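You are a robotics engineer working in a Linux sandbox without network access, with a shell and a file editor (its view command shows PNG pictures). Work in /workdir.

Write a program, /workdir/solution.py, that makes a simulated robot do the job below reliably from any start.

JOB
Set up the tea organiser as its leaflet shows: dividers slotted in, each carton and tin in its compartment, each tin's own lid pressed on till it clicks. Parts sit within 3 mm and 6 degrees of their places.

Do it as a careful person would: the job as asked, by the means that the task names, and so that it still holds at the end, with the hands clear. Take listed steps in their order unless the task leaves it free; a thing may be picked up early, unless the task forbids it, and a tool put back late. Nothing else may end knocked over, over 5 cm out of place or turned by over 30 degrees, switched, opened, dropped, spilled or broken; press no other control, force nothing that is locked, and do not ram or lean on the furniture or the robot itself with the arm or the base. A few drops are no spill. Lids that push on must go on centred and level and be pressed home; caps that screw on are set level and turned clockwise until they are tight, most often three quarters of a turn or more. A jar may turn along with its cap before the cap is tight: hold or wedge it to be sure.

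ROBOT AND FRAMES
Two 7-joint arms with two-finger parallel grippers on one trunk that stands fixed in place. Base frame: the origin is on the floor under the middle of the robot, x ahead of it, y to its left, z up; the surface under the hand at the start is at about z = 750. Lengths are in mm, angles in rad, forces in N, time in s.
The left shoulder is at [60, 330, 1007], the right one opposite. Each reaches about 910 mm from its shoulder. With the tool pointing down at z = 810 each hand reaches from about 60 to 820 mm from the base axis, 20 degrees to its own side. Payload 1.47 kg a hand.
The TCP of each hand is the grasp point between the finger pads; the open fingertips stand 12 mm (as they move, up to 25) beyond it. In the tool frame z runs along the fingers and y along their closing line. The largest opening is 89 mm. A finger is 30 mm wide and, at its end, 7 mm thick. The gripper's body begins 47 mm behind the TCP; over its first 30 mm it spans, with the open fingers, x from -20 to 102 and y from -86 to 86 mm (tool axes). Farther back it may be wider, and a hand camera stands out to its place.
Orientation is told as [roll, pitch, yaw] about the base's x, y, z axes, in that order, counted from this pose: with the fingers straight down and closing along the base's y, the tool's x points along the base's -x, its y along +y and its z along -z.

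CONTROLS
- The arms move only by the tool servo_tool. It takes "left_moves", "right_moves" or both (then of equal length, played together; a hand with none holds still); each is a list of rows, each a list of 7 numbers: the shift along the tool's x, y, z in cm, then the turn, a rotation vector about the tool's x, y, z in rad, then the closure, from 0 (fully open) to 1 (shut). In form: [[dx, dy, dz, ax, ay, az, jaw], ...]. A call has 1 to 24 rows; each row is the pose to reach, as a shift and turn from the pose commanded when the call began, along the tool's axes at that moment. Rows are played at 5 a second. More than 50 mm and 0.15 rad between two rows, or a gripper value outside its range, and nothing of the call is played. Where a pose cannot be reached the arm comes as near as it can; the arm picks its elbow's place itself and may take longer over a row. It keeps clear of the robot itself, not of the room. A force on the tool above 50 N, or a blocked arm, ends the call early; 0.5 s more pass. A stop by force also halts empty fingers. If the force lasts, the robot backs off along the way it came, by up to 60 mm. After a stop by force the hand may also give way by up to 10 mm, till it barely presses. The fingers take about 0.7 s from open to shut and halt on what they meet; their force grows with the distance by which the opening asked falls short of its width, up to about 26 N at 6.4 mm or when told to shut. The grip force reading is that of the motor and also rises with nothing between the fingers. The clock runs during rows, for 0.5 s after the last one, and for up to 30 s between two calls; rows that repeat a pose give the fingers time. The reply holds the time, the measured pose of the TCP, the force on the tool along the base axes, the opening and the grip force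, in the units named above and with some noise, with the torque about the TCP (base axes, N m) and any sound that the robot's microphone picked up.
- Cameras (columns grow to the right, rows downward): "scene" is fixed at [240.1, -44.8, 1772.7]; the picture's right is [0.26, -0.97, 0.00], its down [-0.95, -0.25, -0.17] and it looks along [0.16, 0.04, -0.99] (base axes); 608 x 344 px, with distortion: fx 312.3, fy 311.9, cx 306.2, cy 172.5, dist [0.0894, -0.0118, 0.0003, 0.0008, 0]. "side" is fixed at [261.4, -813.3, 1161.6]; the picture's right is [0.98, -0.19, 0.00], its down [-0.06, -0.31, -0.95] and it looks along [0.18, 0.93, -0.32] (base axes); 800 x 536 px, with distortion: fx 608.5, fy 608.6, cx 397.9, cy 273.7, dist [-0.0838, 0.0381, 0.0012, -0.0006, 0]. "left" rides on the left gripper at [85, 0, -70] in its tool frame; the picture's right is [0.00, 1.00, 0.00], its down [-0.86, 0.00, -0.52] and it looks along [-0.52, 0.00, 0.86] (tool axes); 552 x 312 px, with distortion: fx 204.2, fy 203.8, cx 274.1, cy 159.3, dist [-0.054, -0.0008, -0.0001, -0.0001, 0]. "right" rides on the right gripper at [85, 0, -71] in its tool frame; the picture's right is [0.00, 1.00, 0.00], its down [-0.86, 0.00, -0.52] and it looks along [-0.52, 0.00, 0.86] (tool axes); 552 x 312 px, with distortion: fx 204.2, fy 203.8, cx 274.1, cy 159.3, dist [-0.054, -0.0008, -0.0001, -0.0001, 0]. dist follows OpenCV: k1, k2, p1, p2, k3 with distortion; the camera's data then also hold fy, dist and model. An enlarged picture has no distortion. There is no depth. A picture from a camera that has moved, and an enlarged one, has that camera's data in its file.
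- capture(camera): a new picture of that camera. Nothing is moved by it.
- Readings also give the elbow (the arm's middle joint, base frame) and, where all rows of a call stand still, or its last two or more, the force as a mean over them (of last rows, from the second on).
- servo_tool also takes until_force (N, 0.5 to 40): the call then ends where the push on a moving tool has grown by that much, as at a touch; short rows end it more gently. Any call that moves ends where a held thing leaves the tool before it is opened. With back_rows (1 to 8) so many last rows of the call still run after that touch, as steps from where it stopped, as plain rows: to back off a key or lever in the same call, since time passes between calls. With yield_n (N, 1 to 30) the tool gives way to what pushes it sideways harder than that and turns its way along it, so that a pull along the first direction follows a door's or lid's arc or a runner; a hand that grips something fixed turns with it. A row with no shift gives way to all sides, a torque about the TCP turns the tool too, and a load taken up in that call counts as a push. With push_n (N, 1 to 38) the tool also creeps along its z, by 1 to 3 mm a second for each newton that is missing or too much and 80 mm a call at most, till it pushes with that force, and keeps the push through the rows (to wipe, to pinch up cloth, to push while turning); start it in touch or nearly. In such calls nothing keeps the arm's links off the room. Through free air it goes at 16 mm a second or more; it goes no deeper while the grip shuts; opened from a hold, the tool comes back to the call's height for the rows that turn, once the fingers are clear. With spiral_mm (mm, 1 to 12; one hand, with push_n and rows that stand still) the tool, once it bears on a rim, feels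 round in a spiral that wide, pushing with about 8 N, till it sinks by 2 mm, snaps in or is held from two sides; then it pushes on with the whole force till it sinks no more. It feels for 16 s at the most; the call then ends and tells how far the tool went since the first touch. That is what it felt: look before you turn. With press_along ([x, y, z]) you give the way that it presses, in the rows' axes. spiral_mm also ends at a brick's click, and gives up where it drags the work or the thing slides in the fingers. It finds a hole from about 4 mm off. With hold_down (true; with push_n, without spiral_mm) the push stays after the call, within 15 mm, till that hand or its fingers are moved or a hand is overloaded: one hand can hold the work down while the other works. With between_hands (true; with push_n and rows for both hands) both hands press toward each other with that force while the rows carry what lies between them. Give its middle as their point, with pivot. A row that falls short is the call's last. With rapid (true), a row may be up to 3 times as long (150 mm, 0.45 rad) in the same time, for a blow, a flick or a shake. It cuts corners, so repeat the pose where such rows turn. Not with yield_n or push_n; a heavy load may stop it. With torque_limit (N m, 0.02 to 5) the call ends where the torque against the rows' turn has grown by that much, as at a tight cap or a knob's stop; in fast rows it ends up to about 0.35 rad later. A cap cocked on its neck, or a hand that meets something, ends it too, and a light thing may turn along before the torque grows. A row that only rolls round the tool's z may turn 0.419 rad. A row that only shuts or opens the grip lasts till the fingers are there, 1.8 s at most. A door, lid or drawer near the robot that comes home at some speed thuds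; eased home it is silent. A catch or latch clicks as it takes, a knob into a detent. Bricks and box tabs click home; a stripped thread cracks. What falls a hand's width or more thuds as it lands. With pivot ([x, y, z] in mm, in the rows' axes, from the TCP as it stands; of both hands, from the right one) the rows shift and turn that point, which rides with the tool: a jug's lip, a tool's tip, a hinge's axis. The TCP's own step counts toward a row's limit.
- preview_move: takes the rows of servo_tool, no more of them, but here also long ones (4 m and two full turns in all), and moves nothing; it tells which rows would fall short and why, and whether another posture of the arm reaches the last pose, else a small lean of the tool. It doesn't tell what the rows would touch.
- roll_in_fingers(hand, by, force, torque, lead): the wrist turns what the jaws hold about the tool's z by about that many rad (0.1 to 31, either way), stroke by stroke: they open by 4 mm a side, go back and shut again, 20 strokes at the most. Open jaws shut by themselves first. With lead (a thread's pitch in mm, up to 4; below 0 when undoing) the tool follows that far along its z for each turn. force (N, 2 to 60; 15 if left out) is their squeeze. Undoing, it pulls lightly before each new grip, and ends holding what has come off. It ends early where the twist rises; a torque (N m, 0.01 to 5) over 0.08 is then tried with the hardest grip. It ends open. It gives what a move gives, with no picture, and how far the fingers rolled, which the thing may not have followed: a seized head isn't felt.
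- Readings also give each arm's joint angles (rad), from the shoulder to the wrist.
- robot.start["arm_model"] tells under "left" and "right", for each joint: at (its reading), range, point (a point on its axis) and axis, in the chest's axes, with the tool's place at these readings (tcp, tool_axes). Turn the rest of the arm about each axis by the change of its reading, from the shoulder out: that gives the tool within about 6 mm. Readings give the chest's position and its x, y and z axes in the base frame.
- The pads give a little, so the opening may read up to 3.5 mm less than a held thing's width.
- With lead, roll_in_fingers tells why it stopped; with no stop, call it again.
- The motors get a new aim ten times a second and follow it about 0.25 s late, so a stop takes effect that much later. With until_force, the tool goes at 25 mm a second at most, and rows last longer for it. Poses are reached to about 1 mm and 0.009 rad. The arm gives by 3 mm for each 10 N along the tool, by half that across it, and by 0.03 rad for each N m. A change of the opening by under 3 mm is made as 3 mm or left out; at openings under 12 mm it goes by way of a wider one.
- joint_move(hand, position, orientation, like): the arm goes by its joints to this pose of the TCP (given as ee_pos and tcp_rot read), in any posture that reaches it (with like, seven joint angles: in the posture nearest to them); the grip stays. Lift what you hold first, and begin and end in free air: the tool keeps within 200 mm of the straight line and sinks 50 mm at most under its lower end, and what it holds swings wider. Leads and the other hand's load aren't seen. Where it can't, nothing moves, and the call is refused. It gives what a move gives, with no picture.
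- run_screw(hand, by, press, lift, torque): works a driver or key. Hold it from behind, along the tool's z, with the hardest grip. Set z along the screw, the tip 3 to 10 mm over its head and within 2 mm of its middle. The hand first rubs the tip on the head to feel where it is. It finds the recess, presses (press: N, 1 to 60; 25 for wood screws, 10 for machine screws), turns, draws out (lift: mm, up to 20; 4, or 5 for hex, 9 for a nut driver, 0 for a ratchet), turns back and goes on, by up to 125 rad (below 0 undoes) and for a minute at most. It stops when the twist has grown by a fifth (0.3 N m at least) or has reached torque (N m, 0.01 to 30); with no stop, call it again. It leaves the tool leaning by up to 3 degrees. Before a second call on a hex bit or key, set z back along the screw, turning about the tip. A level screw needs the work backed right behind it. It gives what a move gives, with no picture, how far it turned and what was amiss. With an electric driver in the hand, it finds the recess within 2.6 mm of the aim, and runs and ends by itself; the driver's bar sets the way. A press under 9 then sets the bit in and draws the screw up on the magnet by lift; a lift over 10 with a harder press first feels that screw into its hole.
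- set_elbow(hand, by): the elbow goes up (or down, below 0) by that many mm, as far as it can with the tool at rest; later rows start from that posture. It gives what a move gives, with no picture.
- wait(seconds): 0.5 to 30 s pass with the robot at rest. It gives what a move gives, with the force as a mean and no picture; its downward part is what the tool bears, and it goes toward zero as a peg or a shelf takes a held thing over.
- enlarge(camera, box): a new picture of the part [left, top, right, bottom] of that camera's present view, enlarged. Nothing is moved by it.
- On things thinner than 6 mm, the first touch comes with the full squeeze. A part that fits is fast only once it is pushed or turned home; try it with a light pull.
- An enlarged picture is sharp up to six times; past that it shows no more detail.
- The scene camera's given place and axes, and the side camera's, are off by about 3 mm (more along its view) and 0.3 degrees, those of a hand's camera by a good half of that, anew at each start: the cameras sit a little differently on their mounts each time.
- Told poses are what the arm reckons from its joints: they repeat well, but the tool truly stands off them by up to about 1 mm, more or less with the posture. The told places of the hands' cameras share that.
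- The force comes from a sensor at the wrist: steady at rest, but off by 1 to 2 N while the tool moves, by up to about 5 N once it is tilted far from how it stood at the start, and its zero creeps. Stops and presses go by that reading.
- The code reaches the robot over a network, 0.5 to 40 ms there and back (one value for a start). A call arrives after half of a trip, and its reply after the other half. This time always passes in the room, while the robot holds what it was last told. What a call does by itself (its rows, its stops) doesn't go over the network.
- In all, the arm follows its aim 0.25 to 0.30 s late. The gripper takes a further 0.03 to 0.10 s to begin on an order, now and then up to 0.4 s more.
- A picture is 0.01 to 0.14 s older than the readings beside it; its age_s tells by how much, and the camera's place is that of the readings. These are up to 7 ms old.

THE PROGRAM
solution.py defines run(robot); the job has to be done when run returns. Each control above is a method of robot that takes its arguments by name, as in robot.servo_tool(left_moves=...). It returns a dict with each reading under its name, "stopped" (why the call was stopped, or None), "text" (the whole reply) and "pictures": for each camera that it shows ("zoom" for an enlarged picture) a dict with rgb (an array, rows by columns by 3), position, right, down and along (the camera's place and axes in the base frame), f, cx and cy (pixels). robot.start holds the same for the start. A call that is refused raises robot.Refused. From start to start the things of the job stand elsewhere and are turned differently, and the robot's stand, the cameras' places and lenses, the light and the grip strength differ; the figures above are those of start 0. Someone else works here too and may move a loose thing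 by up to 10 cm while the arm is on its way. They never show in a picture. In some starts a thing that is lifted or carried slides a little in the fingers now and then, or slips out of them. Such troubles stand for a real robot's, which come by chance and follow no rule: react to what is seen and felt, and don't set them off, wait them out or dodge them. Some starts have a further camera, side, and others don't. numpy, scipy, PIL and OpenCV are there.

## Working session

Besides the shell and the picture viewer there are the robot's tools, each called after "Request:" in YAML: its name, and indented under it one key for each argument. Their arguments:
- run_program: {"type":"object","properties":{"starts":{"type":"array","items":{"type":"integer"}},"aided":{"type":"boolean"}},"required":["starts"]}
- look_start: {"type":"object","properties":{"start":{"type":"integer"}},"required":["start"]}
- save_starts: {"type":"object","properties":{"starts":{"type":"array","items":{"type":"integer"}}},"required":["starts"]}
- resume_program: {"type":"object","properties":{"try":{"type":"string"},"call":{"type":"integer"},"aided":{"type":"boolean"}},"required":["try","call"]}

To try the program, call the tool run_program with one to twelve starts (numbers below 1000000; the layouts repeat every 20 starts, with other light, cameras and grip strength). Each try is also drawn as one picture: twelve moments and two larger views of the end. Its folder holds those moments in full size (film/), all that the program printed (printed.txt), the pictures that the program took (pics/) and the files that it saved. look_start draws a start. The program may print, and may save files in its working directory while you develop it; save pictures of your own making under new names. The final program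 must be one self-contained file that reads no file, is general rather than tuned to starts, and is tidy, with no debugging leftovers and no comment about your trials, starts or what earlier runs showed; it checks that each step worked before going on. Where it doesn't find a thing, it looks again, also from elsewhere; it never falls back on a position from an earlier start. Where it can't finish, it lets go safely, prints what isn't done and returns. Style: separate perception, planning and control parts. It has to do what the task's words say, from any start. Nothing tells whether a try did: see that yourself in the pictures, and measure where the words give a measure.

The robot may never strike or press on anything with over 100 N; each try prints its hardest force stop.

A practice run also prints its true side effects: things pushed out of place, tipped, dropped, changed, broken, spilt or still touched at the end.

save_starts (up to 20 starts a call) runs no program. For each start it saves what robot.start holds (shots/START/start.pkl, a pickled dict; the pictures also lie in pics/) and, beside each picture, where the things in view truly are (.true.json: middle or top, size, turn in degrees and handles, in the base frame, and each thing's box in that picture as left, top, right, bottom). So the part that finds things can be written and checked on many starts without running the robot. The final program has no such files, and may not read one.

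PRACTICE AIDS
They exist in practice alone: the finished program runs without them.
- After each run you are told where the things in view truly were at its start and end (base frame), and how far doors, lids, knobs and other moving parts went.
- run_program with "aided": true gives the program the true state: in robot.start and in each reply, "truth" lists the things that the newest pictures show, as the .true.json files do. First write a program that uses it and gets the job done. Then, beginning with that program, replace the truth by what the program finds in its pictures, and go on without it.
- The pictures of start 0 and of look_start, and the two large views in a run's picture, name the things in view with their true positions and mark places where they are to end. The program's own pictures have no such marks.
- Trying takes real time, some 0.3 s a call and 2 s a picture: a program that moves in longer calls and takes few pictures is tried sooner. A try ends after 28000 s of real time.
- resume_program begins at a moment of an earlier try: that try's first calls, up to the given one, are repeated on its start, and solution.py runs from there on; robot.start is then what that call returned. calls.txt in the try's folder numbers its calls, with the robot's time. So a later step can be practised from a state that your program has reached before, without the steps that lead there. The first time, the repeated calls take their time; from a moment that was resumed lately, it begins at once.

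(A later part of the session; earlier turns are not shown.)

Request:
run_program:
  starts: [111,112,113,114,115,116]

```text
start 111: the program ran to its end; ended at 671 s after 429 calls; force stops 0; side effects: none; picture: runs/061_start111/film.png
truly, at the start (base frame, mm): tea organiser middle [565.0, 51.0, 771.0], turned -89.0 degrees; long divider middle [438.0, 60.0, 772.0], turned -93.0 degrees; short divider middle [368.0, 63.0, 772.0], turned -93.0 degrees; short divider middle [403.0, 61.0, 772.0], turned -93.0 degrees; red tea tin middle [461.0, -110.0, 783.0], turned -94.0 degrees; green tea tin middle [371.0, -134.0, 783.0], turned -111.0 degrees; blue tea tin middle [558.0, -128.0, 783.0], turned -139.0 degrees; sugar carton middle [472.0, 213.0, 794.0], turned -31.0 degrees; stirrer carton middle [579.0, 224.0, 806.0], turned -144.0 degrees; sweetener carton middle [374.0, 254.0, 784.0], turned 9.0 degrees; red tin lid middle [718.0, -2.0, 755.0], turned -59.0 degrees; green tin lid middle [682.0, -128.0, 755.0], turned -74.0 degrees; blue tin lid middle [709.0, 242.0, 755.0], turned 28.0 degrees; large paper cup middle [393.0, 390.0, 796.0], turned -43.0 degrees; divider stand middle [403.0, 61.0, 757.0], turned -93.0 degrees; medium paper cup middle [553.0, 365.0, 789.0], turned -70.0 degrees
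truly, at the end (base frame, mm): tea organiser middle [565.0, 52.0, 771.0], turned -89.0 degrees; long divider middle [565.0, 52.0, 774.0], turned -89.0 degrees; short divider middle [566.0, 19.0, 774.0], turned 1.0 degrees; short divider middle [564.0, 84.0, 774.0], turned 1.0 degrees; red tea tin middle [532.0, 116.0, 789.0], turned -87.0 degrees; green tea tin middle [533.0, 50.0, 789.0], turned -91.0 degrees; blue tea tin middle [533.0, -14.0, 789.0], turned -89.0 degrees; sugar carton middle [596.0, 116.0, 800.0], turned 1.0 degrees; stirrer carton middle [598.0, 51.0, 812.0], turned -179.0 degrees; sweetener carton middle [599.0, -14.0, 790.0], turned 1.0 degrees; red tin lid middle [532.0, 116.0, 819.0], turned 54.0 degrees; green tin lid middle [533.0, 50.0, 819.0], turned -49.0 degrees; blue tin lid middle [533.0, -14.0, 819.0], turned 15.0 degrees; large paper cup middle [393.0, 390.0, 796.0], turned -43.0 degrees; small paper cup middle [388.0, 510.0, 780.0], turned -43.0 degrees; medium paper cup middle [513.0, 460.0, 789.0], turned -43.0 degrees
truly, parts that move: pizza box right front ear turns from 90 (shut) to 0 (open) degrees: -0 at the start, -0 to -0 on the way, -0 at the end

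start 112: the program ran to its end; ended at 716 s after 449 calls; force stops 0; side effects: none; picture: runs/061_start112/film.png
truly, at the start (base frame, mm): tea organiser middle [439.0, -66.0, 771.0], turned 91.0 degrees; long divider middle [317.0, -30.0, 772.0], turned -97.0 degrees; short divider middle [247.0, -22.0, 772.0], turned -97.0 degrees; short divider middle [282.0, -26.0, 772.0], turned -97.0 degrees; red tea tin middle [317.0, -297.0, 783.0], turned 66.0 degrees; green tea tin middle [314.0, -187.0, 783.0], turned -52.0 degrees; blue tea tin middle [430.0, -251.0, 783.0], turned -102.0 degrees; sugar carton middle [584.0, 101.0, 794.0], turned -119.0 degrees; stirrer carton middle [497.0, 141.0, 806.0], turned -74.0 degrees; sweetener carton middle [373.0, 151.0, 784.0], turned -135.0 degrees; red tin lid middle [585.0, -131.0, 755.0], turned -95.0 degrees; green tin lid middle [558.0, -223.0, 755.0], turned 63.0 degrees; blue tin lid middle [600.0, 15.0, 755.0], turned -11.0 degrees; large paper cup middle [293.0, 290.0, 796.0], turned -43.0 degrees; medium paper cup middle [453.0, 265.0, 789.0], turned -70.0 degrees; small paper cup middle [560.0, 240.0, 780.0], turned 98.0 degrees
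truly, at the end (base frame, mm): tea organiser middle [439.0, -66.0, 771.0], turned 91.0 degrees; long divider middle [439.0, -65.0, 774.0], turned -89.0 degrees; short divider middle [439.0, -33.0, 774.0], turned -179.0 degrees; short divider middle [440.0, -98.0, 774.0], turned -179.0 degrees; red tea tin middle [472.0, -129.0, 789.0], turned 93.0 degrees; green tea tin middle [472.0, -66.0, 789.0], turned 93.0 degrees; blue tea tin middle [471.0, 0.0, 789.0], turned 92.0 degrees; sugar carton middle [408.0, -131.0, 800.0], turned -178.0 degrees; stirrer carton middle [408.0, -67.0, 812.0], turned -89.0 degrees; sweetener carton middle [405.0, 0.0, 790.0], turned -178.0 degrees; red tin lid middle [472.0, -129.0, 819.0], turned -87.0 degrees; green tin lid middle [472.0, -66.0, 819.0], turned 85.0 degrees; blue tin lid middle [471.0, 0.0, 819.0], turned -21.0 degrees; small paper cup middle [288.0, 410.0, 780.0], turned -43.0 degrees; medium paper cup middle [413.0, 360.0, 789.0], turned -43.0 degrees; large paper cup middle [293.0, 545.0, 783.0], turned 47.0 degrees

start 113: the program ran to its end; ended at 714 s after 460 calls; force stops 0; side effects: none; picture: runs/061_start113/film.png
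truly, at the start (base frame, mm): tea organiser middle [448.0, -8.0, 771.0], turned 94.0 degrees; long divider middle [329.0, 48.0, 772.0], turned -81.0 degrees; short divider middle [260.0, 37.0, 772.0], turned -81.0 degrees; short divider middle [295.0, 43.0, 772.0], turned -81.0 degrees; red tea tin middle [379.0, -184.0, 783.0], turned -84.0 degrees; green tea tin middle [254.0, -122.0, 783.0], turned -93.0 degrees; blue tea tin middle [471.0, -187.0, 783.0], turned -93.0 degrees; sugar carton middle [539.0, 190.0, 794.0], turned -107.0 degrees; stirrer carton middle [589.0, 103.0, 806.0], turned -64.0 degrees; sweetener carton middle [425.0, 170.0, 784.0], turned -20.0 degrees; red tin lid middle [588.0, -155.0, 755.0], turned -4.0 degrees; green tin lid middle [579.0, -248.0, 755.0], turned 110.0 degrees; blue tin lid middle [584.0, -14.0, 755.0], turned 66.0 degrees; pizza square middle [545.0, -356.0, 769.0], turned -86.0 degrees; pizza square middle [625.0, -356.0, 769.0], turned -95.0 degrees; pizza square middle [545.0, -434.0, 769.0], turned -93.0 degrees
truly, at the end (base frame, mm): tea organiser middle [448.0, -7.0, 771.0], turned 94.0 degrees; long divider middle [448.0, -7.0, 774.0], turned -86.0 degrees; short divider middle [445.0, 25.0, 774.0], turned 4.0 degrees; short divider middle [450.0, -40.0, 774.0], turned 4.0 degrees; red tea tin middle [485.0, -69.0, 789.0], turned 93.0 degrees; green tea tin middle [480.0, -4.0, 789.0], turned 96.0 degrees; blue tea tin middle [475.0, 60.0, 789.0], turned 94.0 degrees; sugar carton middle [419.0, -75.0, 800.0], turned -176.0 degrees; stirrer carton middle [416.0, -11.0, 812.0], turned -86.0 degrees; sweetener carton middle [411.0, 54.0, 790.0], turned 4.0 degrees; red tin lid middle [485.0, -69.0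, 819.0], turned 7.0 degrees; green tin lid middle [480.0, -4.0, 819.0], turned 139.0 degrees; blue tin lid middle [475.0, 60.0, 819.0], turned 107.0 degrees; medium paper cup middle [413.0, 410.0, 789.0], turned -43.0 degrees; small paper cup middle [288.0, 460.0, 780.0], turned -43.0 degrees; large paper cup middle [293.0, 340.0, 796.0], turned -43.0 degrees

start 114: the program ran to its end; ended at 677 s after 446 calls; force stops 0; side effects: none; picture: runs/061_start114/film.png
truly, at the start (base frame, mm): tea organiser middle [553.0, 50.0, 771.0], turned -90.0 degrees; long divider middle [409.0, 51.0, 772.0], turned -98.0 degrees; short divider middle [340.0, 61.0, 772.0], turned -98.0 degrees; short divider middle [374.0, 56.0, 772.0], turned -98.0 degrees; red tea tin middle [462.0, -110.0, 783.0], turned -59.0 degrees; green tea tin middle [363.0, -199.0, 783.0], turned -85.0 degrees; blue tea tin middle [369.0, -106.0, 783.0], turned -90.0 degrees; sugar carton middle [486.0, 247.0, 794.0], turned 121.0 degrees; stirrer carton middle [575.0, 203.0, 806.0], turned -161.0 degrees; sweetener carton middle [374.0, 254.0, 784.0], turned -49.0 degrees; red tin lid middle [643.0, -140.0, 755.0], turned -21.0 degrees; green tin lid middle [675.0, 114.0, 755.0], turned -91.0 degrees; blue tin lid middle [686.0, 212.0, 755.0], turned 134.0 degrees; large paper cup middle [393.0, 390.0, 796.0], turned -43.0 degrees; medium paper cup middle [513.0, 460.0, 789.0], turned -43.0 degrees; medium paper cup middle [553.0, 365.0, 789.0], turned -70.0 degrees
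truly, at the end (base frame, mm): tea organiser middle [553.0, 50.0, 771.0], turned -90.0 degrees; long divider middle [554.0, 50.0, 774.0], turned -90.0 degrees; short divider middle [554.0, 18.0, 774.0], turned 0.0 degrees; short divider middle [554.0, 82.0, 774.0], turned 0.0 degrees; red tea tin middle [521.0, 115.0, 789.0], turned -90.0 degrees; green tea tin middle [521.0, 50.0, 789.0], turned -88.0 degrees; blue tea tin middle [522.0, -15.0, 789.0], turned -90.0 degrees; sugar carton middle [585.0, 116.0, 800.0], turned 90.0 degrees; stirrer carton middle [586.0, 49.0, 812.0], turned 180.0 degrees; sweetener carton middle [586.0, -15.0, 790.0], turned -89.0 degrees; red tin lid middle [521.0, 115.0, 819.0], turned 2.0 degrees; green tin lid middle [521.0, 50.0, 819.0], turned -105.0 degrees; blue tin lid middle [522.0, -15.0, 819.0], turned 105.0 degrees; large paper cup middle [393.0, 390.0, 796.0], turned -43.0 degrees; small paper cup middle [388.0, 510.0, 780.0], turned -43.0 degrees; medium paper cup middle [513.0, 460.0, 789.0], turned -43.0 degrees
truly, parts that move: pizza box right front ear turns from 90 (shut) to 0 (open) degrees: -0 at the start, -0 to -0 on the way, -0 at the end

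start 115: the program ran to its end; ended at 811 s after 510 calls; force stops 0; side effects: none; picture: runs/061_start115/film.png
truly, at the start (base frame, mm): tea organiser middle [445.0, 10.0, 771.0], turned -94.0 degrees; long divider middle [312.0, 55.0, 772.0], turned -80.0 degrees; short divider middle [243.0, 43.0, 772.0], turned -80.0 degrees; short divider middle [277.0, 49.0, 772.0], turned -80.0 degrees; red tea tin middle [377.0, -198.0, 783.0], turned -31.0 degrees; green tea tin middle [286.0, -114.0, 783.0], turned 36.0 degrees; blue tea tin middle [494.0, -172.0, 783.0], turned -31.0 degrees; sugar carton middle [411.0, 199.0, 794.0], turned 74.0 degrees; stirrer carton middle [589.0, 165.0, 806.0], turned 35.0 degrees; sweetener carton middle [327.0, 216.0, 784.0], turned -75.0 degrees; red tin lid middle [579.0, -118.0, 755.0], turned -107.0 degrees; green tin lid middle [597.0, -201.0, 755.0], turned -103.0 degrees; blue tin lid middle [606.0, 70.0, 755.0], turned 2.0 degrees; medium paper cup middle [453.0, 315.0, 789.0], turned -70.0 degrees; large paper cup middle [533.0, 390.0, 796.0], turned 98.0 degrees; small paper cup middle [560.0, 290.0, 780.0], turned 98.0 degrees
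truly, at the end (base frame, mm): tea organiser middle [445.0, 10.0, 771.0], turned -94.0 degrees; long divider middle [445.0, 10.0, 774.0], turned -94.0 degrees; short divider middle [443.0, -23.0, 774.0], turned -4.0 degrees; short divider middle [448.0, 42.0, 774.0], turned -4.0 degrees; red tea tin middle [417.0, 78.0, 789.0], turned -93.0 degrees; green tea tin middle [414.0, 12.0, 789.0], turned -94.0 degrees; blue tea tin middle [409.0, -53.0, 789.0], turned -94.0 degrees; sugar carton middle [482.0, 72.0, 800.0], turned 86.0 degrees; stirrer carton middle [478.0, 7.0, 812.0], turned -4.0 degrees; sweetener carton middle [473.0, -58.0, 790.0], turned -93.0 degrees; red tin lid middle [417.0, 78.0, 819.0], turned -80.0 degrees; green tin lid middle [414.0, 12.0, 819.0], turned -68.0 degrees; blue tin lid middle [409.0, -53.0, 819.0], turned -17.0 degrees; medium paper cup middle [413.0, 410.0, 789.0], turned -43.0 degrees; small paper cup middle [288.0, 460.0, 780.0], turned -43.0 degrees; large paper cup middle [293.0, 340.0, 796.0], turned -43.0 degrees
truly, parts that move: pizza box right front ear turns from 90 (shut) to 0 (open) degrees: -0 at the start, -0 to -0 on the way, -0 at the end

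start 116: the program ran to its end; ended at 679 s after 447 calls; force stops 0; side effects: none; picture: runs/061_start116/film.png
truly, at the start (base frame, mm): tea organiser middle [455.0, -57.0, 771.0], turned -85.0 degrees; long divider middle [304.0, -18.0, 772.0], turned -93.0 degrees; short divider middle [234.0, -14.0, 772.0], turned -93.0 degrees; short divider middle [269.0, -16.0, 772.0], turned -93.0 degrees; red tea tin middle [356.0, -234.0, 783.0], turned 11.0 degrees; green tea tin middle [268.0, -254.0, 783.0], turned 177.0 degrees; blue tea tin middle [474.0, -230.0, 783.0], turned 25.0 degrees; sugar carton middle [404.0, 165.0, 794.0], turned -173.0 degrees; stirrer carton middle [608.0, 72.0, 806.0], turned -18.0 degrees; sweetener carton middle [309.0, 180.0, 784.0], turned -168.0 degrees; red tin lid middle [586.0, -166.0, 755.0], turned -78.0 degrees; green tin lid middle [610.0, -15.0, 755.0], turned -21.0 degrees; blue tin lid middle [521.0, 144.0, 755.0], turned 171.0 degrees; medium paper cup middle [453.0, 265.0, 789.0], turned -70.0 degrees; small paper cup middle [560.0, 240.0, 780.0], turned 98.0 degrees; large paper cup middle [293.0, 290.0, 796.0], turned -43.0 degrees
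truly, at the end (base frame, mm): tea organiser middle [455.0, -57.0, 771.0], turned -85.0 degrees; long divider middle [455.0, -57.0, 774.0], turned -85.0 degrees; short divider middle [458.0, -90.0, 774.0], turned -175.0 degrees; short divider middle [453.0, -24.0, 774.0], turned -175.0 degrees; red tea tin middle [416.0, 6.0, 789.0], turned -86.0 degrees; green tea tin middle [422.0, -59.0, 789.0], turned -84.0 degrees; blue tea tin middle [428.0, -124.0, 789.0], turned -84.0 degrees; sugar carton middle [481.0, 10.0, 800.0], turned -175.0 degrees; stirrer carton middle [488.0, -55.0, 812.0], turned 5.0 degrees; sweetener carton middle [493.0, -120.0, 790.0], turned -175.0 degrees; red tin lid middle [416.0, 6.0, 819.0], turned -50.0 degrees; green tin lid middle [422.0, -59.0, 819.0], turned -7.0 degrees; blue tin lid middle [428.0, -124.0, 819.0], turned 117.0 degrees; small paper cup middle [288.0, 410.0, 780.0], turned -43.0 degrees; medium paper cup middle [413.0, 360.0, 789.0], turned -43.0 degrees; large paper cup middle [293.0, 545.0, 783.0], turned 47.0 degrees
```

Request:
run_program:
  starts: [117,118,119,120,121,122]

```text
start 117: the program ran to its end; ended at 689 s after 443 calls; force stops 0; side effects: none; picture: runs/062_start117/film.png
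truly, at the start (base frame, mm): tea organiser middle [502.0, -65.0, 771.0], turned -89.0 degrees; long divider middle [369.0, -82.0, 772.0], turned -78.0 degrees; short divider middle [301.0, -96.0, 772.0], turned -78.0 degrees; short divider middle [335.0, -89.0, 772.0], turned -78.0 degrees; red tea tin middle [406.0, -231.0, 783.0], turned 85.0 degrees; green tea tin middle [299.0, -234.0, 783.0], turned -96.0 degrees; blue tea tin middle [509.0, -249.0, 783.0], turned 25.0 degrees; sugar carton middle [407.0, 92.0, 794.0], turned -180.0 degrees; stirrer carton middle [521.0, 129.0, 806.0], turned 53.0 degrees; sweetener carton middle [323.0, 182.0, 784.0], turned 97.0 degrees; red tin lid middle [635.0, -127.0, 755.0], turned -135.0 degrees; green tin lid middle [630.0, -228.0, 755.0], turned 166.0 degrees; blue tin lid middle [630.0, -32.0, 755.0], turned -88.0 degrees; large paper cup middle [343.0, 290.0, 796.0], turned -43.0 degrees; medium paper cup middle [503.0, 265.0, 789.0], turned -70.0 degrees; small paper cup middle [610.0, 240.0, 780.0], turned 98.0 degrees
truly, at the end (base frame, mm): tea organiser middle [502.0, -65.0, 771.0], turned -89.0 degrees; long divider middle [502.0, -65.0, 774.0], turned -89.0 degrees; short divider middle [503.0, -98.0, 774.0], turned -179.0 degrees; short divider middle [502.0, -33.0, 774.0], turned 1.0 degrees; red tea tin middle [470.0, -2.0, 789.0], turned -87.0 degrees; green tea tin middle [470.0, -65.0, 789.0], turned -90.0 degrees; blue tea tin middle [470.0, -131.0, 789.0], turned -89.0 degrees; sugar carton middle [536.0, 1.0, 800.0], turned -180.0 degrees; stirrer carton middle [534.0, -66.0, 812.0], turned 1.0 degrees; sweetener carton middle [536.0, -130.0, 790.0], turned 91.0 degrees; red tin lid middle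 [470.0, -2.0, 819.0], turned -126.0 degrees; green tin lid middle [470.0, -65.0, 819.0], turned -171.0 degrees; blue tin lid middle [470.0, -131.0, 819.0], turned -64.0 degrees; small paper cup middle [338.0, 410.0, 780.0], turned -43.0 degrees; large paper cup middle [343.0, 545.0, 783.0], turned 47.0 degrees; large paper cup middle [343.0, 290.0, 796.0], turned -43.0 degrees

start 118: the program ran to its end; ended at 727 s after 491 calls; force stops 0; side effects: none; picture: runs/062_start118/film.png
truly, at the start (base frame, mm): tea organiser middle [482.0, -43.0, 771.0], turned -83.0 degrees; long divider middle [361.0, -24.0, 772.0], turned -89.0 degrees; short divider middle [291.0, -25.0, 772.0], turned -89.0 degrees; short divider middle [326.0, -25.0, 772.0], turned -89.0 degrees; red tea tin middle [308.0, -191.0, 783.0], turned 107.0 degrees; green tea tin middle [339.0, -272.0, 783.0], turned -8.0 degrees; blue tea tin middle [583.0, -225.0, 783.0], turned 35.0 degrees; sugar carton middle [451.0, 121.0, 794.0], turned -88.0 degrees; stirrer carton middle [555.0, 139.0, 806.0], turned -130.0 degrees; sweetener carton middle [313.0, 168.0, 784.0], turned 112.0 degrees; red tin lid middle [629.0, -137.0, 755.0], turned -107.0 degrees; green tin lid middle [462.0, -254.0, 755.0], turned -65.0 degrees; blue tin lid middle [623.0, -21.0, 755.0], turned -3.0 degrees; large paper cup middle [343.0, 290.0, 796.0], turned -43.0 degrees; medium paper cup middle [503.0, 265.0, 789.0], turned -70.0 degrees; medium paper cup middle [463.0, 360.0, 789.0], turned -43.0 degrees
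truly, at the end (base frame, mm): tea organiser middle [483.0, -42.0, 771.0], turned -83.0 degrees; long divider middle [483.0, -42.0, 774.0], turned -83.0 degrees; short divider middle [487.0, -74.0, 774.0], turned -173.0 degrees; short divider middle [479.0, -10.0, 774.0], turned -173.0 degrees; red tea tin middle [444.0, 19.0, 789.0], turned -82.0 degrees; green tea tin middle [451.0, -45.0, 789.0], turned -84.0 degrees; blue tea tin middle [458.0, -110.0, 789.0], turned -85.0 degrees; sugar carton middle [507.0, 26.0, 800.0], turned -83.0 degrees; stirrer carton middle [516.0, -39.0, 812.0], turned -173.0 degrees; sweetener carton middle [523.0, -104.0, 790.0], turned 97.0 degrees; red tin lid middle [444.0, 19.0, 819.0], turned -93.0 degrees; green tin lid middle [451.0, -45.0, 819.0], turned -42.0 degrees; blue tin lid middle [458.0, -110.0, 819.0], turned -4.0 degrees; small paper cup middle [338.0, 410.0, 780.0], turned -43.0 degrees; large paper cup middle [343.0, 545.0, 783.0], turned 47.0 degrees; large paper cup middle [343.0, 290.0, 796.0], turned -43.0 degrees

start 119: the program ran to its end; ended at 672 s after 433 calls; force stops 0; side effects: none; picture: runs/062_start119/film.png
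truly, at the start (base frame, mm): tea organiser middle [566.0, -97.0, 771.0], turned -91.0 degrees; long divider middle [430.0, -141.0, 772.0], turned -81.0 degrees; short divider middle [361.0, -152.0, 772.0], turned -81.0 degrees; short divider middle [395.0, -147.0, 772.0], turned -81.0 degrees; red tea tin middle [515.0, -300.0, 783.0], turned -85.0 degrees; green tea tin middle [434.0, -319.0, 783.0], turned 169.0 degrees; blue tea tin middle [599.0, -282.0, 783.0], turned -109.0 degrees; sugar carton middle [427.0, 12.0, 794.0], turned 78.0 degrees; stirrer carton middle [473.0, 99.0, 806.0], turned 176.0 degrees; sweetener carton middle [356.0, 94.0, 784.0], turned -65.0 degrees; red tin lid middle [697.0, -13.0, 755.0], turned 17.0 degrees; green tin lid middle [684.0, -267.0, 755.0], turned 151.0 degrees; blue tin lid middle [693.0, -139.0, 755.0], turned -52.0 degrees; large paper cup middle [393.0, 240.0, 796.0], turned -43.0 degrees; divider stand middle [395.0, -147.0, 757.0], turned -81.0 degrees; medium paper cup middle [553.0, 215.0, 789.0], turned -70.0 degrees
truly, at the end (base frame, mm): tea organiser middle [566.0, -97.0, 771.0], turned -91.0 degrees; long divider middle [566.0, -97.0, 774.0], turned -90.0 degrees; short divider middle [566.0, -130.0, 774.0], turned 179.0 degrees; short divider middle [567.0, -65.0, 774.0], turned 0.0 degrees; red tea tin middle [535.0, -31.0, 789.0], turned -89.0 degrees; green tea tin middle [534.0, -97.0, 789.0], turned -91.0 degrees; blue tea tin middle [534.0, -162.0, 789.0], turned -92.0 degrees; sugar carton middle [600.0, -33.0, 800.0], turned 89.0 degrees; stirrer carton middle [599.0, -98.0, 812.0], turned 179.0 degrees; sweetener carton middle [598.0, -163.0, 790.0], turned -90.0 degrees; red tin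 lid middle [535.0, -31.0, 819.0], turned 159.0 degrees; green tin lid middle [534.0, -97.0, 819.0], turned 172.0 degrees; blue tin lid middle [534.0, -162.0, 819.0], turned -15.0 degrees; large paper cup middle [393.0, 495.0, 783.0], turned 47.0 degrees; small paper cup middle [388.0, 360.0, 780.0], turned -43.0 degrees; large paper cup middle [393.0, 240.0, 796.0], turned -43.0 degrees

start 120: the program ran to its end; ended at 717 s after 458 calls; force stops 0; side effects: none; picture: runs/062_start120/film.png
truly, at the start (base frame, mm): tea organiser middle [472.0, -23.0, 771.0], turned -98.0 degrees; long divider middle [348.0, -39.0, 772.0], turned -89.0 degrees; short divider middle [278.0, -40.0, 772.0], turned -89.0 degrees; short divider middle [313.0, -39.0, 772.0], turned -89.0 degrees; red tea tin middle [396.0, -194.0, 783.0], turned -86.0 degrees; green tea tin middle [315.0, -190.0, 783.0], turned -168.0 degrees; blue tea tin middle [541.0, -197.0, 783.0], turned -113.0 degrees; sugar carton middle [502.0, 164.0, 794.0], turned -9.0 degrees; stirrer carton middle [625.0, 188.0, 806.0], turned 51.0 degrees; sweetener carton middle [382.0, 199.0, 784.0], turned 140.0 degrees; red tin lid middle [647.0, 96.0, 755.0], turned 58.0 degrees; green tin lid middle [636.0, -85.0, 755.0], turned -6.0 degrees; blue tin lid middle [650.0, -4.0, 755.0], turned 99.0 degrees; large paper cup middle [343.0, 340.0, 796.0], turned -43.0 degrees; medium paper cup middle [503.0, 315.0, 789.0], turned -70.0 degrees; divider stand middle [313.0, -39.0, 757.0], turned -89.0 degrees
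truly, at the end (base frame, mm): tea organiser middle [472.0, -22.0, 771.0], turned -98.0 degrees; long divider middle [472.0, -22.0, 774.0], turned -98.0 degrees; short divider middle [468.0, -55.0, 774.0], turned 172.0 degrees; short divider middle [476.0, 10.0, 774.0], turned -8.0 degrees; red tea tin middle [448.0, 46.0, 789.0], turned -97.0 degrees; green tea tin middle [441.0, -18.0, 789.0], turned -99.0 degrees; blue tea tin middle [431.0, -83.0, 789.0], turned -65.0 degrees; sugar carton middle [514.0, 37.0, 800.0], turned -8.0 degrees; stirrer carton middle [506.0, -27.0, 812.0], turned -8.0 degrees; sweetener carton middle [495.0, -91.0, 790.0], turned 82.0 degrees; red tin lid middle [448.0, 46.0, 819.0], turned 44.0 degrees; green tin lid middle [441.0, -18.0, 819.0], turned 8.0 degrees; blue tin lid middle [431.0, -83.0, 819.0], turned 107.0 degrees; small paper cup middle [338.0, 460.0, 780.0], turned -43.0 degrees; large paper cup middle [343.0, 340.0, 796.0], turned -43.0 degrees; medium paper cup middle [463.0, 410.0, 789.0], turned -43.0 degrees
truly, parts that move: pizza box right front ear turns from 90 (shut) to 0 (open) degrees: -0 at the start, -0 to -0 on the way, -0 at the end

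start 121: the program ran to its end; ended at 674 s after 439 calls; force stops 0; side effects: none; picture: runs/062_start121/film.png
truly, at the start (base frame, mm): tea organiser middle [541.0, -5.0, 771.0], turned -91.0 degrees; long divider middle [421.0, -1.0, 772.0], turned -95.0 degrees; short divider middle [351.0, 5.0, 772.0], turned -95.0 degrees; short divider middle [386.0, 2.0, 772.0], turned -95.0 degrees; red tea tin middle [464.0, -177.0, 783.0], turned -50.0 degrees; green tea tin middle [375.0, -176.0, 783.0], turned 131.0 degrees; blue tea tin middle [567.0, -198.0, 783.0], turned -113.0 degrees; sugar carton middle [521.0, 168.0, 794.0], turned 111.0 degrees; stirrer carton middle [714.0, 187.0, 806.0], turned 94.0 degrees; sweetener carton middle [427.0, 225.0, 784.0], turned -127.0 degrees; red tin lid middle [694.0, -50.0, 755.0], turned -104.0 degrees; green tin lid middle [666.0, -161.0, 755.0], turned -109.0 degrees; blue tin lid middle [685.0, 46.0, 755.0], turned -8.0 degrees; pizza square middle [645.0, -356.0, 769.0], turned -86.0 degrees; pizza square middle [725.0, -356.0, 769.0], turned -95.0 degrees; pizza square middle [645.0, -434.0, 769.0], turned -93.0 degrees
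truly, at the end (base frame, mm): tea organiser middle [541.0, -5.0, 771.0], turned -91.0 degrees; long divider middle [541.0, -5.0, 774.0], turned -91.0 degrees; short divider middle [541.0, -38.0, 774.0], turned 179.0 degrees; short divider middle [542.0, 28.0, 774.0], turned 179.0 degrees; red tea tin middle [511.0, 59.0, 789.0], turned -91.0 degrees; green tea tin middle [510.0, -5.0, 789.0], turned -89.0 degrees; blue tea tin middle [507.0, -69.0, 789.0], turned -86.0 degrees; sugar carton middle [575.0, 59.0, 800.0], turned 90.0 degrees; stirrer carton middle [574.0, -8.0, 812.0], turned 0.0 degrees; sweetener carton middle [572.0, -71.0, 790.0], turned 179.0 degrees; red tin lid middle [511.0, 59.0, 819.0], turned -61.0 degrees; green tin lid middle [510.0, -5.0, 819.0], turned -87.0 degrees; blue tin lid middle [507.0, -69.0, 819.0], turned -128.0 degrees; small paper cup middle [388.0, 460.0, 780.0], turned -43.0 degrees; large paper cup middle [393.0, 340.0, 796.0], turned -43.0 degrees; large paper cup middle [393.0, 595.0, 783.0], turned 47.0 degrees

start 122: the program ran to its end; ended at 708 s after 467 calls; force stops 0; side effects: none; picture: runs/062_start122/film.png
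truly, at the start (base frame, mm): tea organiser middle [526.0, 31.0, 771.0], turned -96.0 degrees; long divider middle [410.0, 5.0, 772.0], turned -92.0 degrees; short divider middle [340.0, 7.0, 772.0], turned -92.0 degrees; short divider middle [375.0, 6.0, 772.0], turned -92.0 degrees; red tea tin middle [480.0, -159.0, 783.0], turned 94.0 degrees; green tea tin middle [369.0, -147.0, 783.0], turned -56.0 degrees; blue tea tin middle [638.0, -185.0, 783.0], turned -25.0 degrees; sugar carton middle [702.0, 191.0, 794.0], turned -129.0 degrees; stirrer carton middle [622.0, 204.0, 806.0], turned 85.0 degrees; sweetener carton middle [390.0, 187.0, 784.0], turned 144.0 degrees; red tin lid middle [694.0, -41.0, 755.0], turned -60.0 degrees; green tin lid middle [410.0, -247.0, 755.0], turned -6.0 degrees; blue tin lid middle [679.0, 80.0, 755.0], turned -143.0 degrees; large paper cup middle [393.0, 340.0, 796.0], turned -43.0 degrees; medium paper cup middle [553.0, 315.0, 789.0], turned -70.0 degrees; medium paper cup middle [513.0, 410.0, 789.0], turned -43.0 degrees
truly, at the end (base frame, mm): tea organiser middle [527.0, 32.0, 771.0], turned -96.0 degrees; long divider middle [527.0, 32.0, 774.0], turned -96.0 degrees; short divider middle [524.0, -1.0, 774.0], turned -6.0 degrees; short divider middle [531.0, 64.0, 774.0], turned -6.0 degrees; red tea tin middle [502.0, 99.0, 789.0], turned -96.0 degrees; green tea tin middle [494.0, 35.0, 789.0], turned -94.0 degrees; blue tea tin middle [487.0, -29.0, 789.0], turned -97.0 degrees; sugar carton middle [567.0, 92.0, 800.0], turned 174.0 degrees; stirrer carton middle [560.0, 29.0, 812.0], turned 84.0 degrees; sweetener carton middle [552.0, -36.0, 790.0], turned 84.0 degrees; red tin lid middle [502.0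, 99.0, 819.0], turned 2.0 degrees; green tin lid middle [494.0, 35.0, 819.0], turned 17.0 degrees; blue tin lid middle [487.0, -29.0, 819.0], turned -165.0 degrees; small paper cup middle [388.0, 460.0, 780.0], turned -43.0 degrees; large paper cup middle [393.0, 340.0, 796.0], turned -43.0 degrees; large paper cup middle [393.0, 595.0, 783.0], turned 47.0 degrees
```

```bash
cd /workdir && cat tools/grade.py; for d in runs/061_*; do echo $d; cat $d/printed.txt; done
```

```text
# grade.py: reads lines "START: x y yaw of organiser; then 12 x (x y z yaw)" in the order of the printed list
import sys,numpy as np
N=['long','short','short','red','green','blue','sugar','stirrer','sweet','rlid','glid','blid']
W=[(0,0,774,0,180),(32.5,0,774,90,180),(32.5,0,774,90,180),(-65,-32.5,789,0,360),(0,-32.5,789,0,360),(65,-32.5,789,0,360),(-65,32.5,800,0,90),(0,32.5,812,0,90),(65,32.5,790,0,90),(-65,-32.5,819,0,1e-9),(0,-32.5,819,0,1e-9),(65,-32.5,819,0,1e-9)]
for l in sys.stdin:
    if ':' not in l: continue
    s,r=l.split(':');g=[np.array(x.split(),float) for x in r.split(';')];o=g[0];a=np.radians(o[2]);R=np.array([[np.cos(a),np.sin(a)],[-np.sin(a),np.cos(a)]]);out=[]
    for n,w,p in zip(N,W,g[1:]):
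        q=R@(p[:2]-o[:2])
        if n=='short': q[0]=abs(q[0])
        t=0 if len(p)<4 else abs((p[3]-o[2]-w[3]+w[4]/2)%w[4]-w[4]/2)
        out.append((np.linalg.norm(np.r_[q,p[2]]-w[:3]),t,n))
    d=max(out);t=max(out,key=lambda x:x[1]);print(s,len(out),'worst %.1f mm (%s), %.0f deg (%s)'%(d[0],d[2],t[1],t[2]))
runs/061_start111
runs/061_start112
runs/061_start113
runs/061_start114
runs/061_start115
runs/061_start116
```

```bash
cd /workdir && python3 tools/grade.py <<'EOF'
111: 565 52 -89; 565 52 774 -89; 566 19 774 1; 564 84 774 1; 532 116 789 -87; 533 50 789 -91; 533 -14 789 -89; 596 116 800 1; 598 51 812 -179; 599 -14 790 1; 532 116 819; 533 50 819; 533 -14 819
112: 439 -66 91; 439 -65 774 -89; 439 -33 774 -179; 440 -98 774 -179; 472 -129 789 93; 472 -66 789 93; 471 0 789 92; 408 -131 800 -178; 408 -67 812 -89; 405 0 790 -178; 472 -129 819; 472 -66 819; 471 0 819
113: 448 -7 94; 448 -7 774 -86; 445 25 774 4; 450 -40 774 4; 485 -69 789 93; 480 -4 789 96; 475 60 789 94; 419 -75 800 -176; 416 -11 812 -86; 411 54 790 4; 485 -69 819; 480 -4 819; 475 60 819
114: 553 50 -90; 554 50 774 -90; 554 18 774 0; 554 82 774 0; 521 115 789 -90; 521 50 789 -88; 522 -15 789 -90; 585 116 800 90; 586 49 812 180; 586 -15 790 -89; 521 115 819; 521 50 819; 522 -15 819
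115: 445 10 -94; 445 10 774 -94; 443 -23 774 -4; 448 42 774 -4; 417 78 789 -93; 414 12 789 -94; 409 -53 789 -94; 482 72 800 86; 478 7 812 -4; 473 -58 790 -93; 417 78 819; 414 12 819; 409 -53 819
116: 455 -57 -85; 455 -57 774 -85; 458 -90 774 -175; 453 -24 774 -175; 416 6 789 -86; 422 -59 789 -84; 428 -124 789 -84; 481 10 800 -175; 488 -55 812 5; 493 -120 790 -175; 416 6 819; 422 -59 819; 428 -124 819
117: 502 -65 -89; 502 -65 774 -89; 503 -98 774 -179; 502 -33 774 1; 470 -2 789 -87; 470 -65 789 -90; 470 -131 789 -89; 536 1 800 -180; 534 -66 812 1; 536 -130 790 91; 470 -2 819; 470 -65 819; 470 -131 819
118: 483 -42 -83; 483 -42 774 -83; 487 -74 774 -173; 479 -10 774 -173; 444 19 789 -82; 451 -45 789 -84; 458 -110 789 -85; 507 26 800 -83; 516 -39 812 -173; 523 -104 790 97; 444 19 819; 451 -45 819; 458 -110 819
119: 566 -97 -91; 566 -97 774 -90; 566 -130 774 179; 567 -65 774 0; 535 -31 789 -89; 534 -97 789 -91; 534 -162 789 -92; 600 -33 800 89; 599 -98 812 179; 598 -163 790 -90; 535 -31 819; 534 -97 819; 534 -162 819
120: 472 -22 -98; 472 -22 774 -98; 468 -55 774 172; 476 10 774 -8; 448 46 789 -97; 441 -18 789 -99; 431 -83 789 -65; 514 37 800 -8; 506 -27 812 -8; 495 -91 790 82; 448 46 819; 441 -18 819; 431 -83 819
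121: 541 -5 -91; 541 -5 774 -91; 541 -38 774 179; 542 28 774 179; 511 59 789 -91; 510 -5 789 -89; 507 -69 789 -86; 575 59 800 90; 574 -8 812 0; 572 -71 790 179; 511 59 819; 510 -5 819; 507 -69 819
122: 527 32 -96; 527 32 774 -96; 524 -1 774 -6; 531 64 774 -6; 502 99 789 -96; 494 35 789 -94; 487 -29 789 -97; 567 92 800 174; 560 29 812 84; 552 -36 790 84; 502 99 819; 494 35 819; 487 -29 819
EOF
for d in runs/062_*; do echo $d; cat $d/printed.txt; done; ls runs/062_start120 runs/062_start120/pics | head -30; wc -l runs/062_start120/calls.txt
```

```text
111 12 worst 1.6 mm (stirrer), 2 deg (red)
112 12 worst 1.6 mm (sweet), 2 deg (red)
113 12 worst 1.8 mm (stirrer), 2 deg (green)
114 12 worst 1.5 mm (blue), 2 deg (green)
115 12 worst 1.4 mm (green), 1 deg (red)
116 12 worst 1.4 mm (red), 1 deg (red)
117 12 worst 2.7 mm (sugar), 2 deg (red)
118 12 worst 1.5 mm (sweet), 2 deg (blue)
119 12 worst 1.7 mm (blue), 2 deg (red)
120 12 worst 1.9 mm (stirrer), 33 deg (blue)
121 12 worst 2.5 mm (stirrer), 5 deg (blue)
122 12 worst 1.5 mm (sugar), 2 deg (green)
runs/062_start117
runs/062_start118
runs/062_start119
runs/062_start120
runs/062_start121
runs/062_start122
runs/062_start120:
calls.txt
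film
film.png
pics
printed.txt
solution.py

runs/062_start120/pics:
000_left.json
000_left.png
000_right.json
000_right.png
000_scene.json
000_scene.png
000_side.json
000_side.png
003_zoom.json
003_zoom.png
006_right.json
006_right.png
009_right.json
009_right.png
013_left.json
013_left.png
016_left.json
016_left.png
020_zoom.json
020_zoom.png
025_zoom.json
457 runs/062_start120/calls.txt
```

```bash
cd /workdir && grep -n "def read_label" -B30 -A60 src/c_perception.py; grep -n "label" src/*.py
```

```text
656-    merit, fit = max(options, key=lambda option: option[0])
657-    gap = (fit.pose @ shape.points)[:, 2].min() - TABLE
658-    fit.pose = fit.pose.shifted(-UP * gap * (-6.0 < gap < 2.0))
659-    return fit if merit > 0.1 else None
660-
661-
662-# ---- Markings ----------------------------------------------------------------------------
663-
664-def patch_contrast(view, patch, surround, solids):
665-    """How much each column of points in the patch differs in hue from its column in the surround."""
666-    points = np.concatenate([patch, surround], axis=1)
667-    seen = view.sees(points.reshape(-1, 3), solids).reshape(points.shape[:2]).all(axis=1)
668-    tones = view.sample(view.cached('raw', view.raw_tone), view.project(points))[..., :2]
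669-    inside, outside = np.split(tones, [patch.shape[1]], axis=1)
670-    return np.linalg.norm(inside.mean(axis=1) - outside.mean(axis=1), axis=1), seen
671-
672-
673-def plate_contrast(pose, views, solids):
674-    """How clearly a name plate stands out on the organiser's front wall; 0 if none sees that wall."""
675-    patch = grid(np.arange(-20, 21, 4.0), [-70.8], [14, 21, 28]).reshape(1, -1, 3)
676-    surround = grid([-70, -60, -50, 50, 60, 70], [-70.8], [14, 21, 28]).reshape(1, -1, 3)
677-    contrasts = [0.0]
678-    for view in views:
679-        ray = pose.inverse() @ view.camera.p - patch[0].mean(axis=0)
680-        contrast, seen = patch_contrast(view, pose @ patch, pose @ surround, solids)
681-        if seen[0] and -ray[1] > 0.15 * np.linalg.norm(ray):
682-            contrasts.append(contrast[0])
683-    return max(contrasts)
684-
685-
686:def read_label(pose, views, solids):
687-    """The likeliest yaw at which a tin's label is its front, and whether the views settle it."""
688-    count = 240
689-    outward = circle(1, 0, count)
690-    evidence = np.zeros(count)
691-    for view, bands in product(views, ([(26.5, 27.5), (19, 21)], [(44.5, 45.5), (51, 53)])):
692-        patch, surround = (pose.p + 26.0 * outward[:, None] + np.outer(levels, UP) for levels in bands)
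693-        toward = (view.camera.p - pose.p) * (1, 1, 0)
694-        contrast, seen = patch_contrast(view, patch, surround, solids)
695-        facing = outward @ toward > 0.72 * np.linalg.norm(toward)
696-        evidence += (ramp(contrast, 0.08, 0.2) - 0.5) * (seen & facing)
697-    angles = np.arange(count) * 2 * np.pi / count
698-    scores = (abs(wrap(angles[:, None] - angles)) < LABEL_SPAN) @ evidence
699-    middle = np.angle(np.exp(1j * angles[scores > scores.max() - 0.7]).sum())
700-    rivals = abs(wrap(angles - middle)) > 0.12
701-    return middle + np.pi / 2, scores.max() > scores[rivals].max() + 2.5
702-
703-
704-# ---- The scene ---------------------------------------------------------------------------
705-
706-class Scene:
707-    """What is known of the table: the kit's parts, and the tops of whatever else stands about."""
708-
709-    def __init__(self):
710-        self.organiser = Part('organiser', organiser_shape(), 'walnut')
711-        self.stand = Part('stand', stand_shape(), 'black')
712-        self.steps = leaflet_steps(self.organiser)
713-        self.parts = [self.organiser, self.stand, *(part for step in self.steps for part in step)]
714-        self.table = None         # the space over the table top, as a solid
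715-        self.clutter = np.zeros((0, 3))
716-
717-    def of_kind(self, *kinds):
718-        return [part for kind in kinds for part in self.parts if part.kind == kind]
719-
720-    def known(self, *without):
721-        return [part for part in self.parts if part.pose and part not in without]
722-
723-    def riders(self, part):
724-        return [other for other in self.parts if other.holder is part]
725-
726-    def solids(self, *without):
727-        return [solid for part in self.known(*without) for solid in part.solids(-0.25)]
728-
729-    def obstacles(self, *without):
730-        return np.vstack([self.clutter, *(part.pose @ part.shape.points for part in self.known(*without))])
731-
732-    def move(self, part, pose):
733-        """Gives the part a new pose, and so all that rests in it."""
734-        for rider in self.riders(part):
735-            self.move(rider, pose @ (part.pose.inverse() @ rider.pose))
736-        part.pose = pose
737-
738-    @staticmethod
739-    def close(lid):
740-        """Once a lid has clicked, it is but a piece of its tin."""
741-        lid.home.shape = closed_tin_shape()
742-        lid.pose, lid.holder, lid.doubted = None, None, False
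743-
744-    def sight(self, part, views):
745-        """Looks for an upright part close to where it should be.  Returns whether it is there.
746-        Shade and glare may hide a colour; on the bare table a whole outline is proof enough."""
src/b_models.py:14:LABEL_SPAN = 1.15             # a tin's label reaches so far to either side of the tin's front
src/b_models.py:172:    label_read: bool = False  # of a tin: whether its pose tells where its label faces
src/b_models.py:180:    def label_unknown(self):
src/b_models.py:181:        return self.shape.barrel is not None and not self.label_read
src/b_models.py:190:        turned = wrap(twist[5], self.shape.symmetry) if self.shape.symmetry else twist[5] * self.label_read
src/b_models.py:198:        return not (self.doubted or self.label_unknown) and self.holder is self.home and self.at_home(*limits)
src/c_perception.py:447:    patches, _ = ndimage.label(ndimage.binary_dilation(feet, iterations=2))
src/c_perception.py:686:def read_label(pose, views, solids):
src/c_perception.py:687:    """The likeliest yaw at which a tin's label is its front, and whether the views settle it."""
src/c_perception.py:785:        part.pose, part.holder, part.label_read = fit.pose, None, False
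src/c_perception.py:820:        patches, _ = ndimage.label(ndimage.binary_opening(share > 0.65, iterations=2))
src/d_planning.py:156:    turns = [0] if part.label_read else range(count)
src/f_job.py:180:        """Looks at the tin's wall from one side after another till an end of its label shows."""
src/f_job.py:182:        while not tin.label_read:
src/f_job.py:184:            yaw, certain = read_label(tin.pose, views, self.scene.solids(tin))
src/f_job.py:185:            tin.pose, tin.label_read = Pose.level(*tin.pose.p, yaw), certain or len(views) > 4
src/f_job.py:186:            if not tin.label_read:
src/f_job.py:347:        if part.label_unknown:
```

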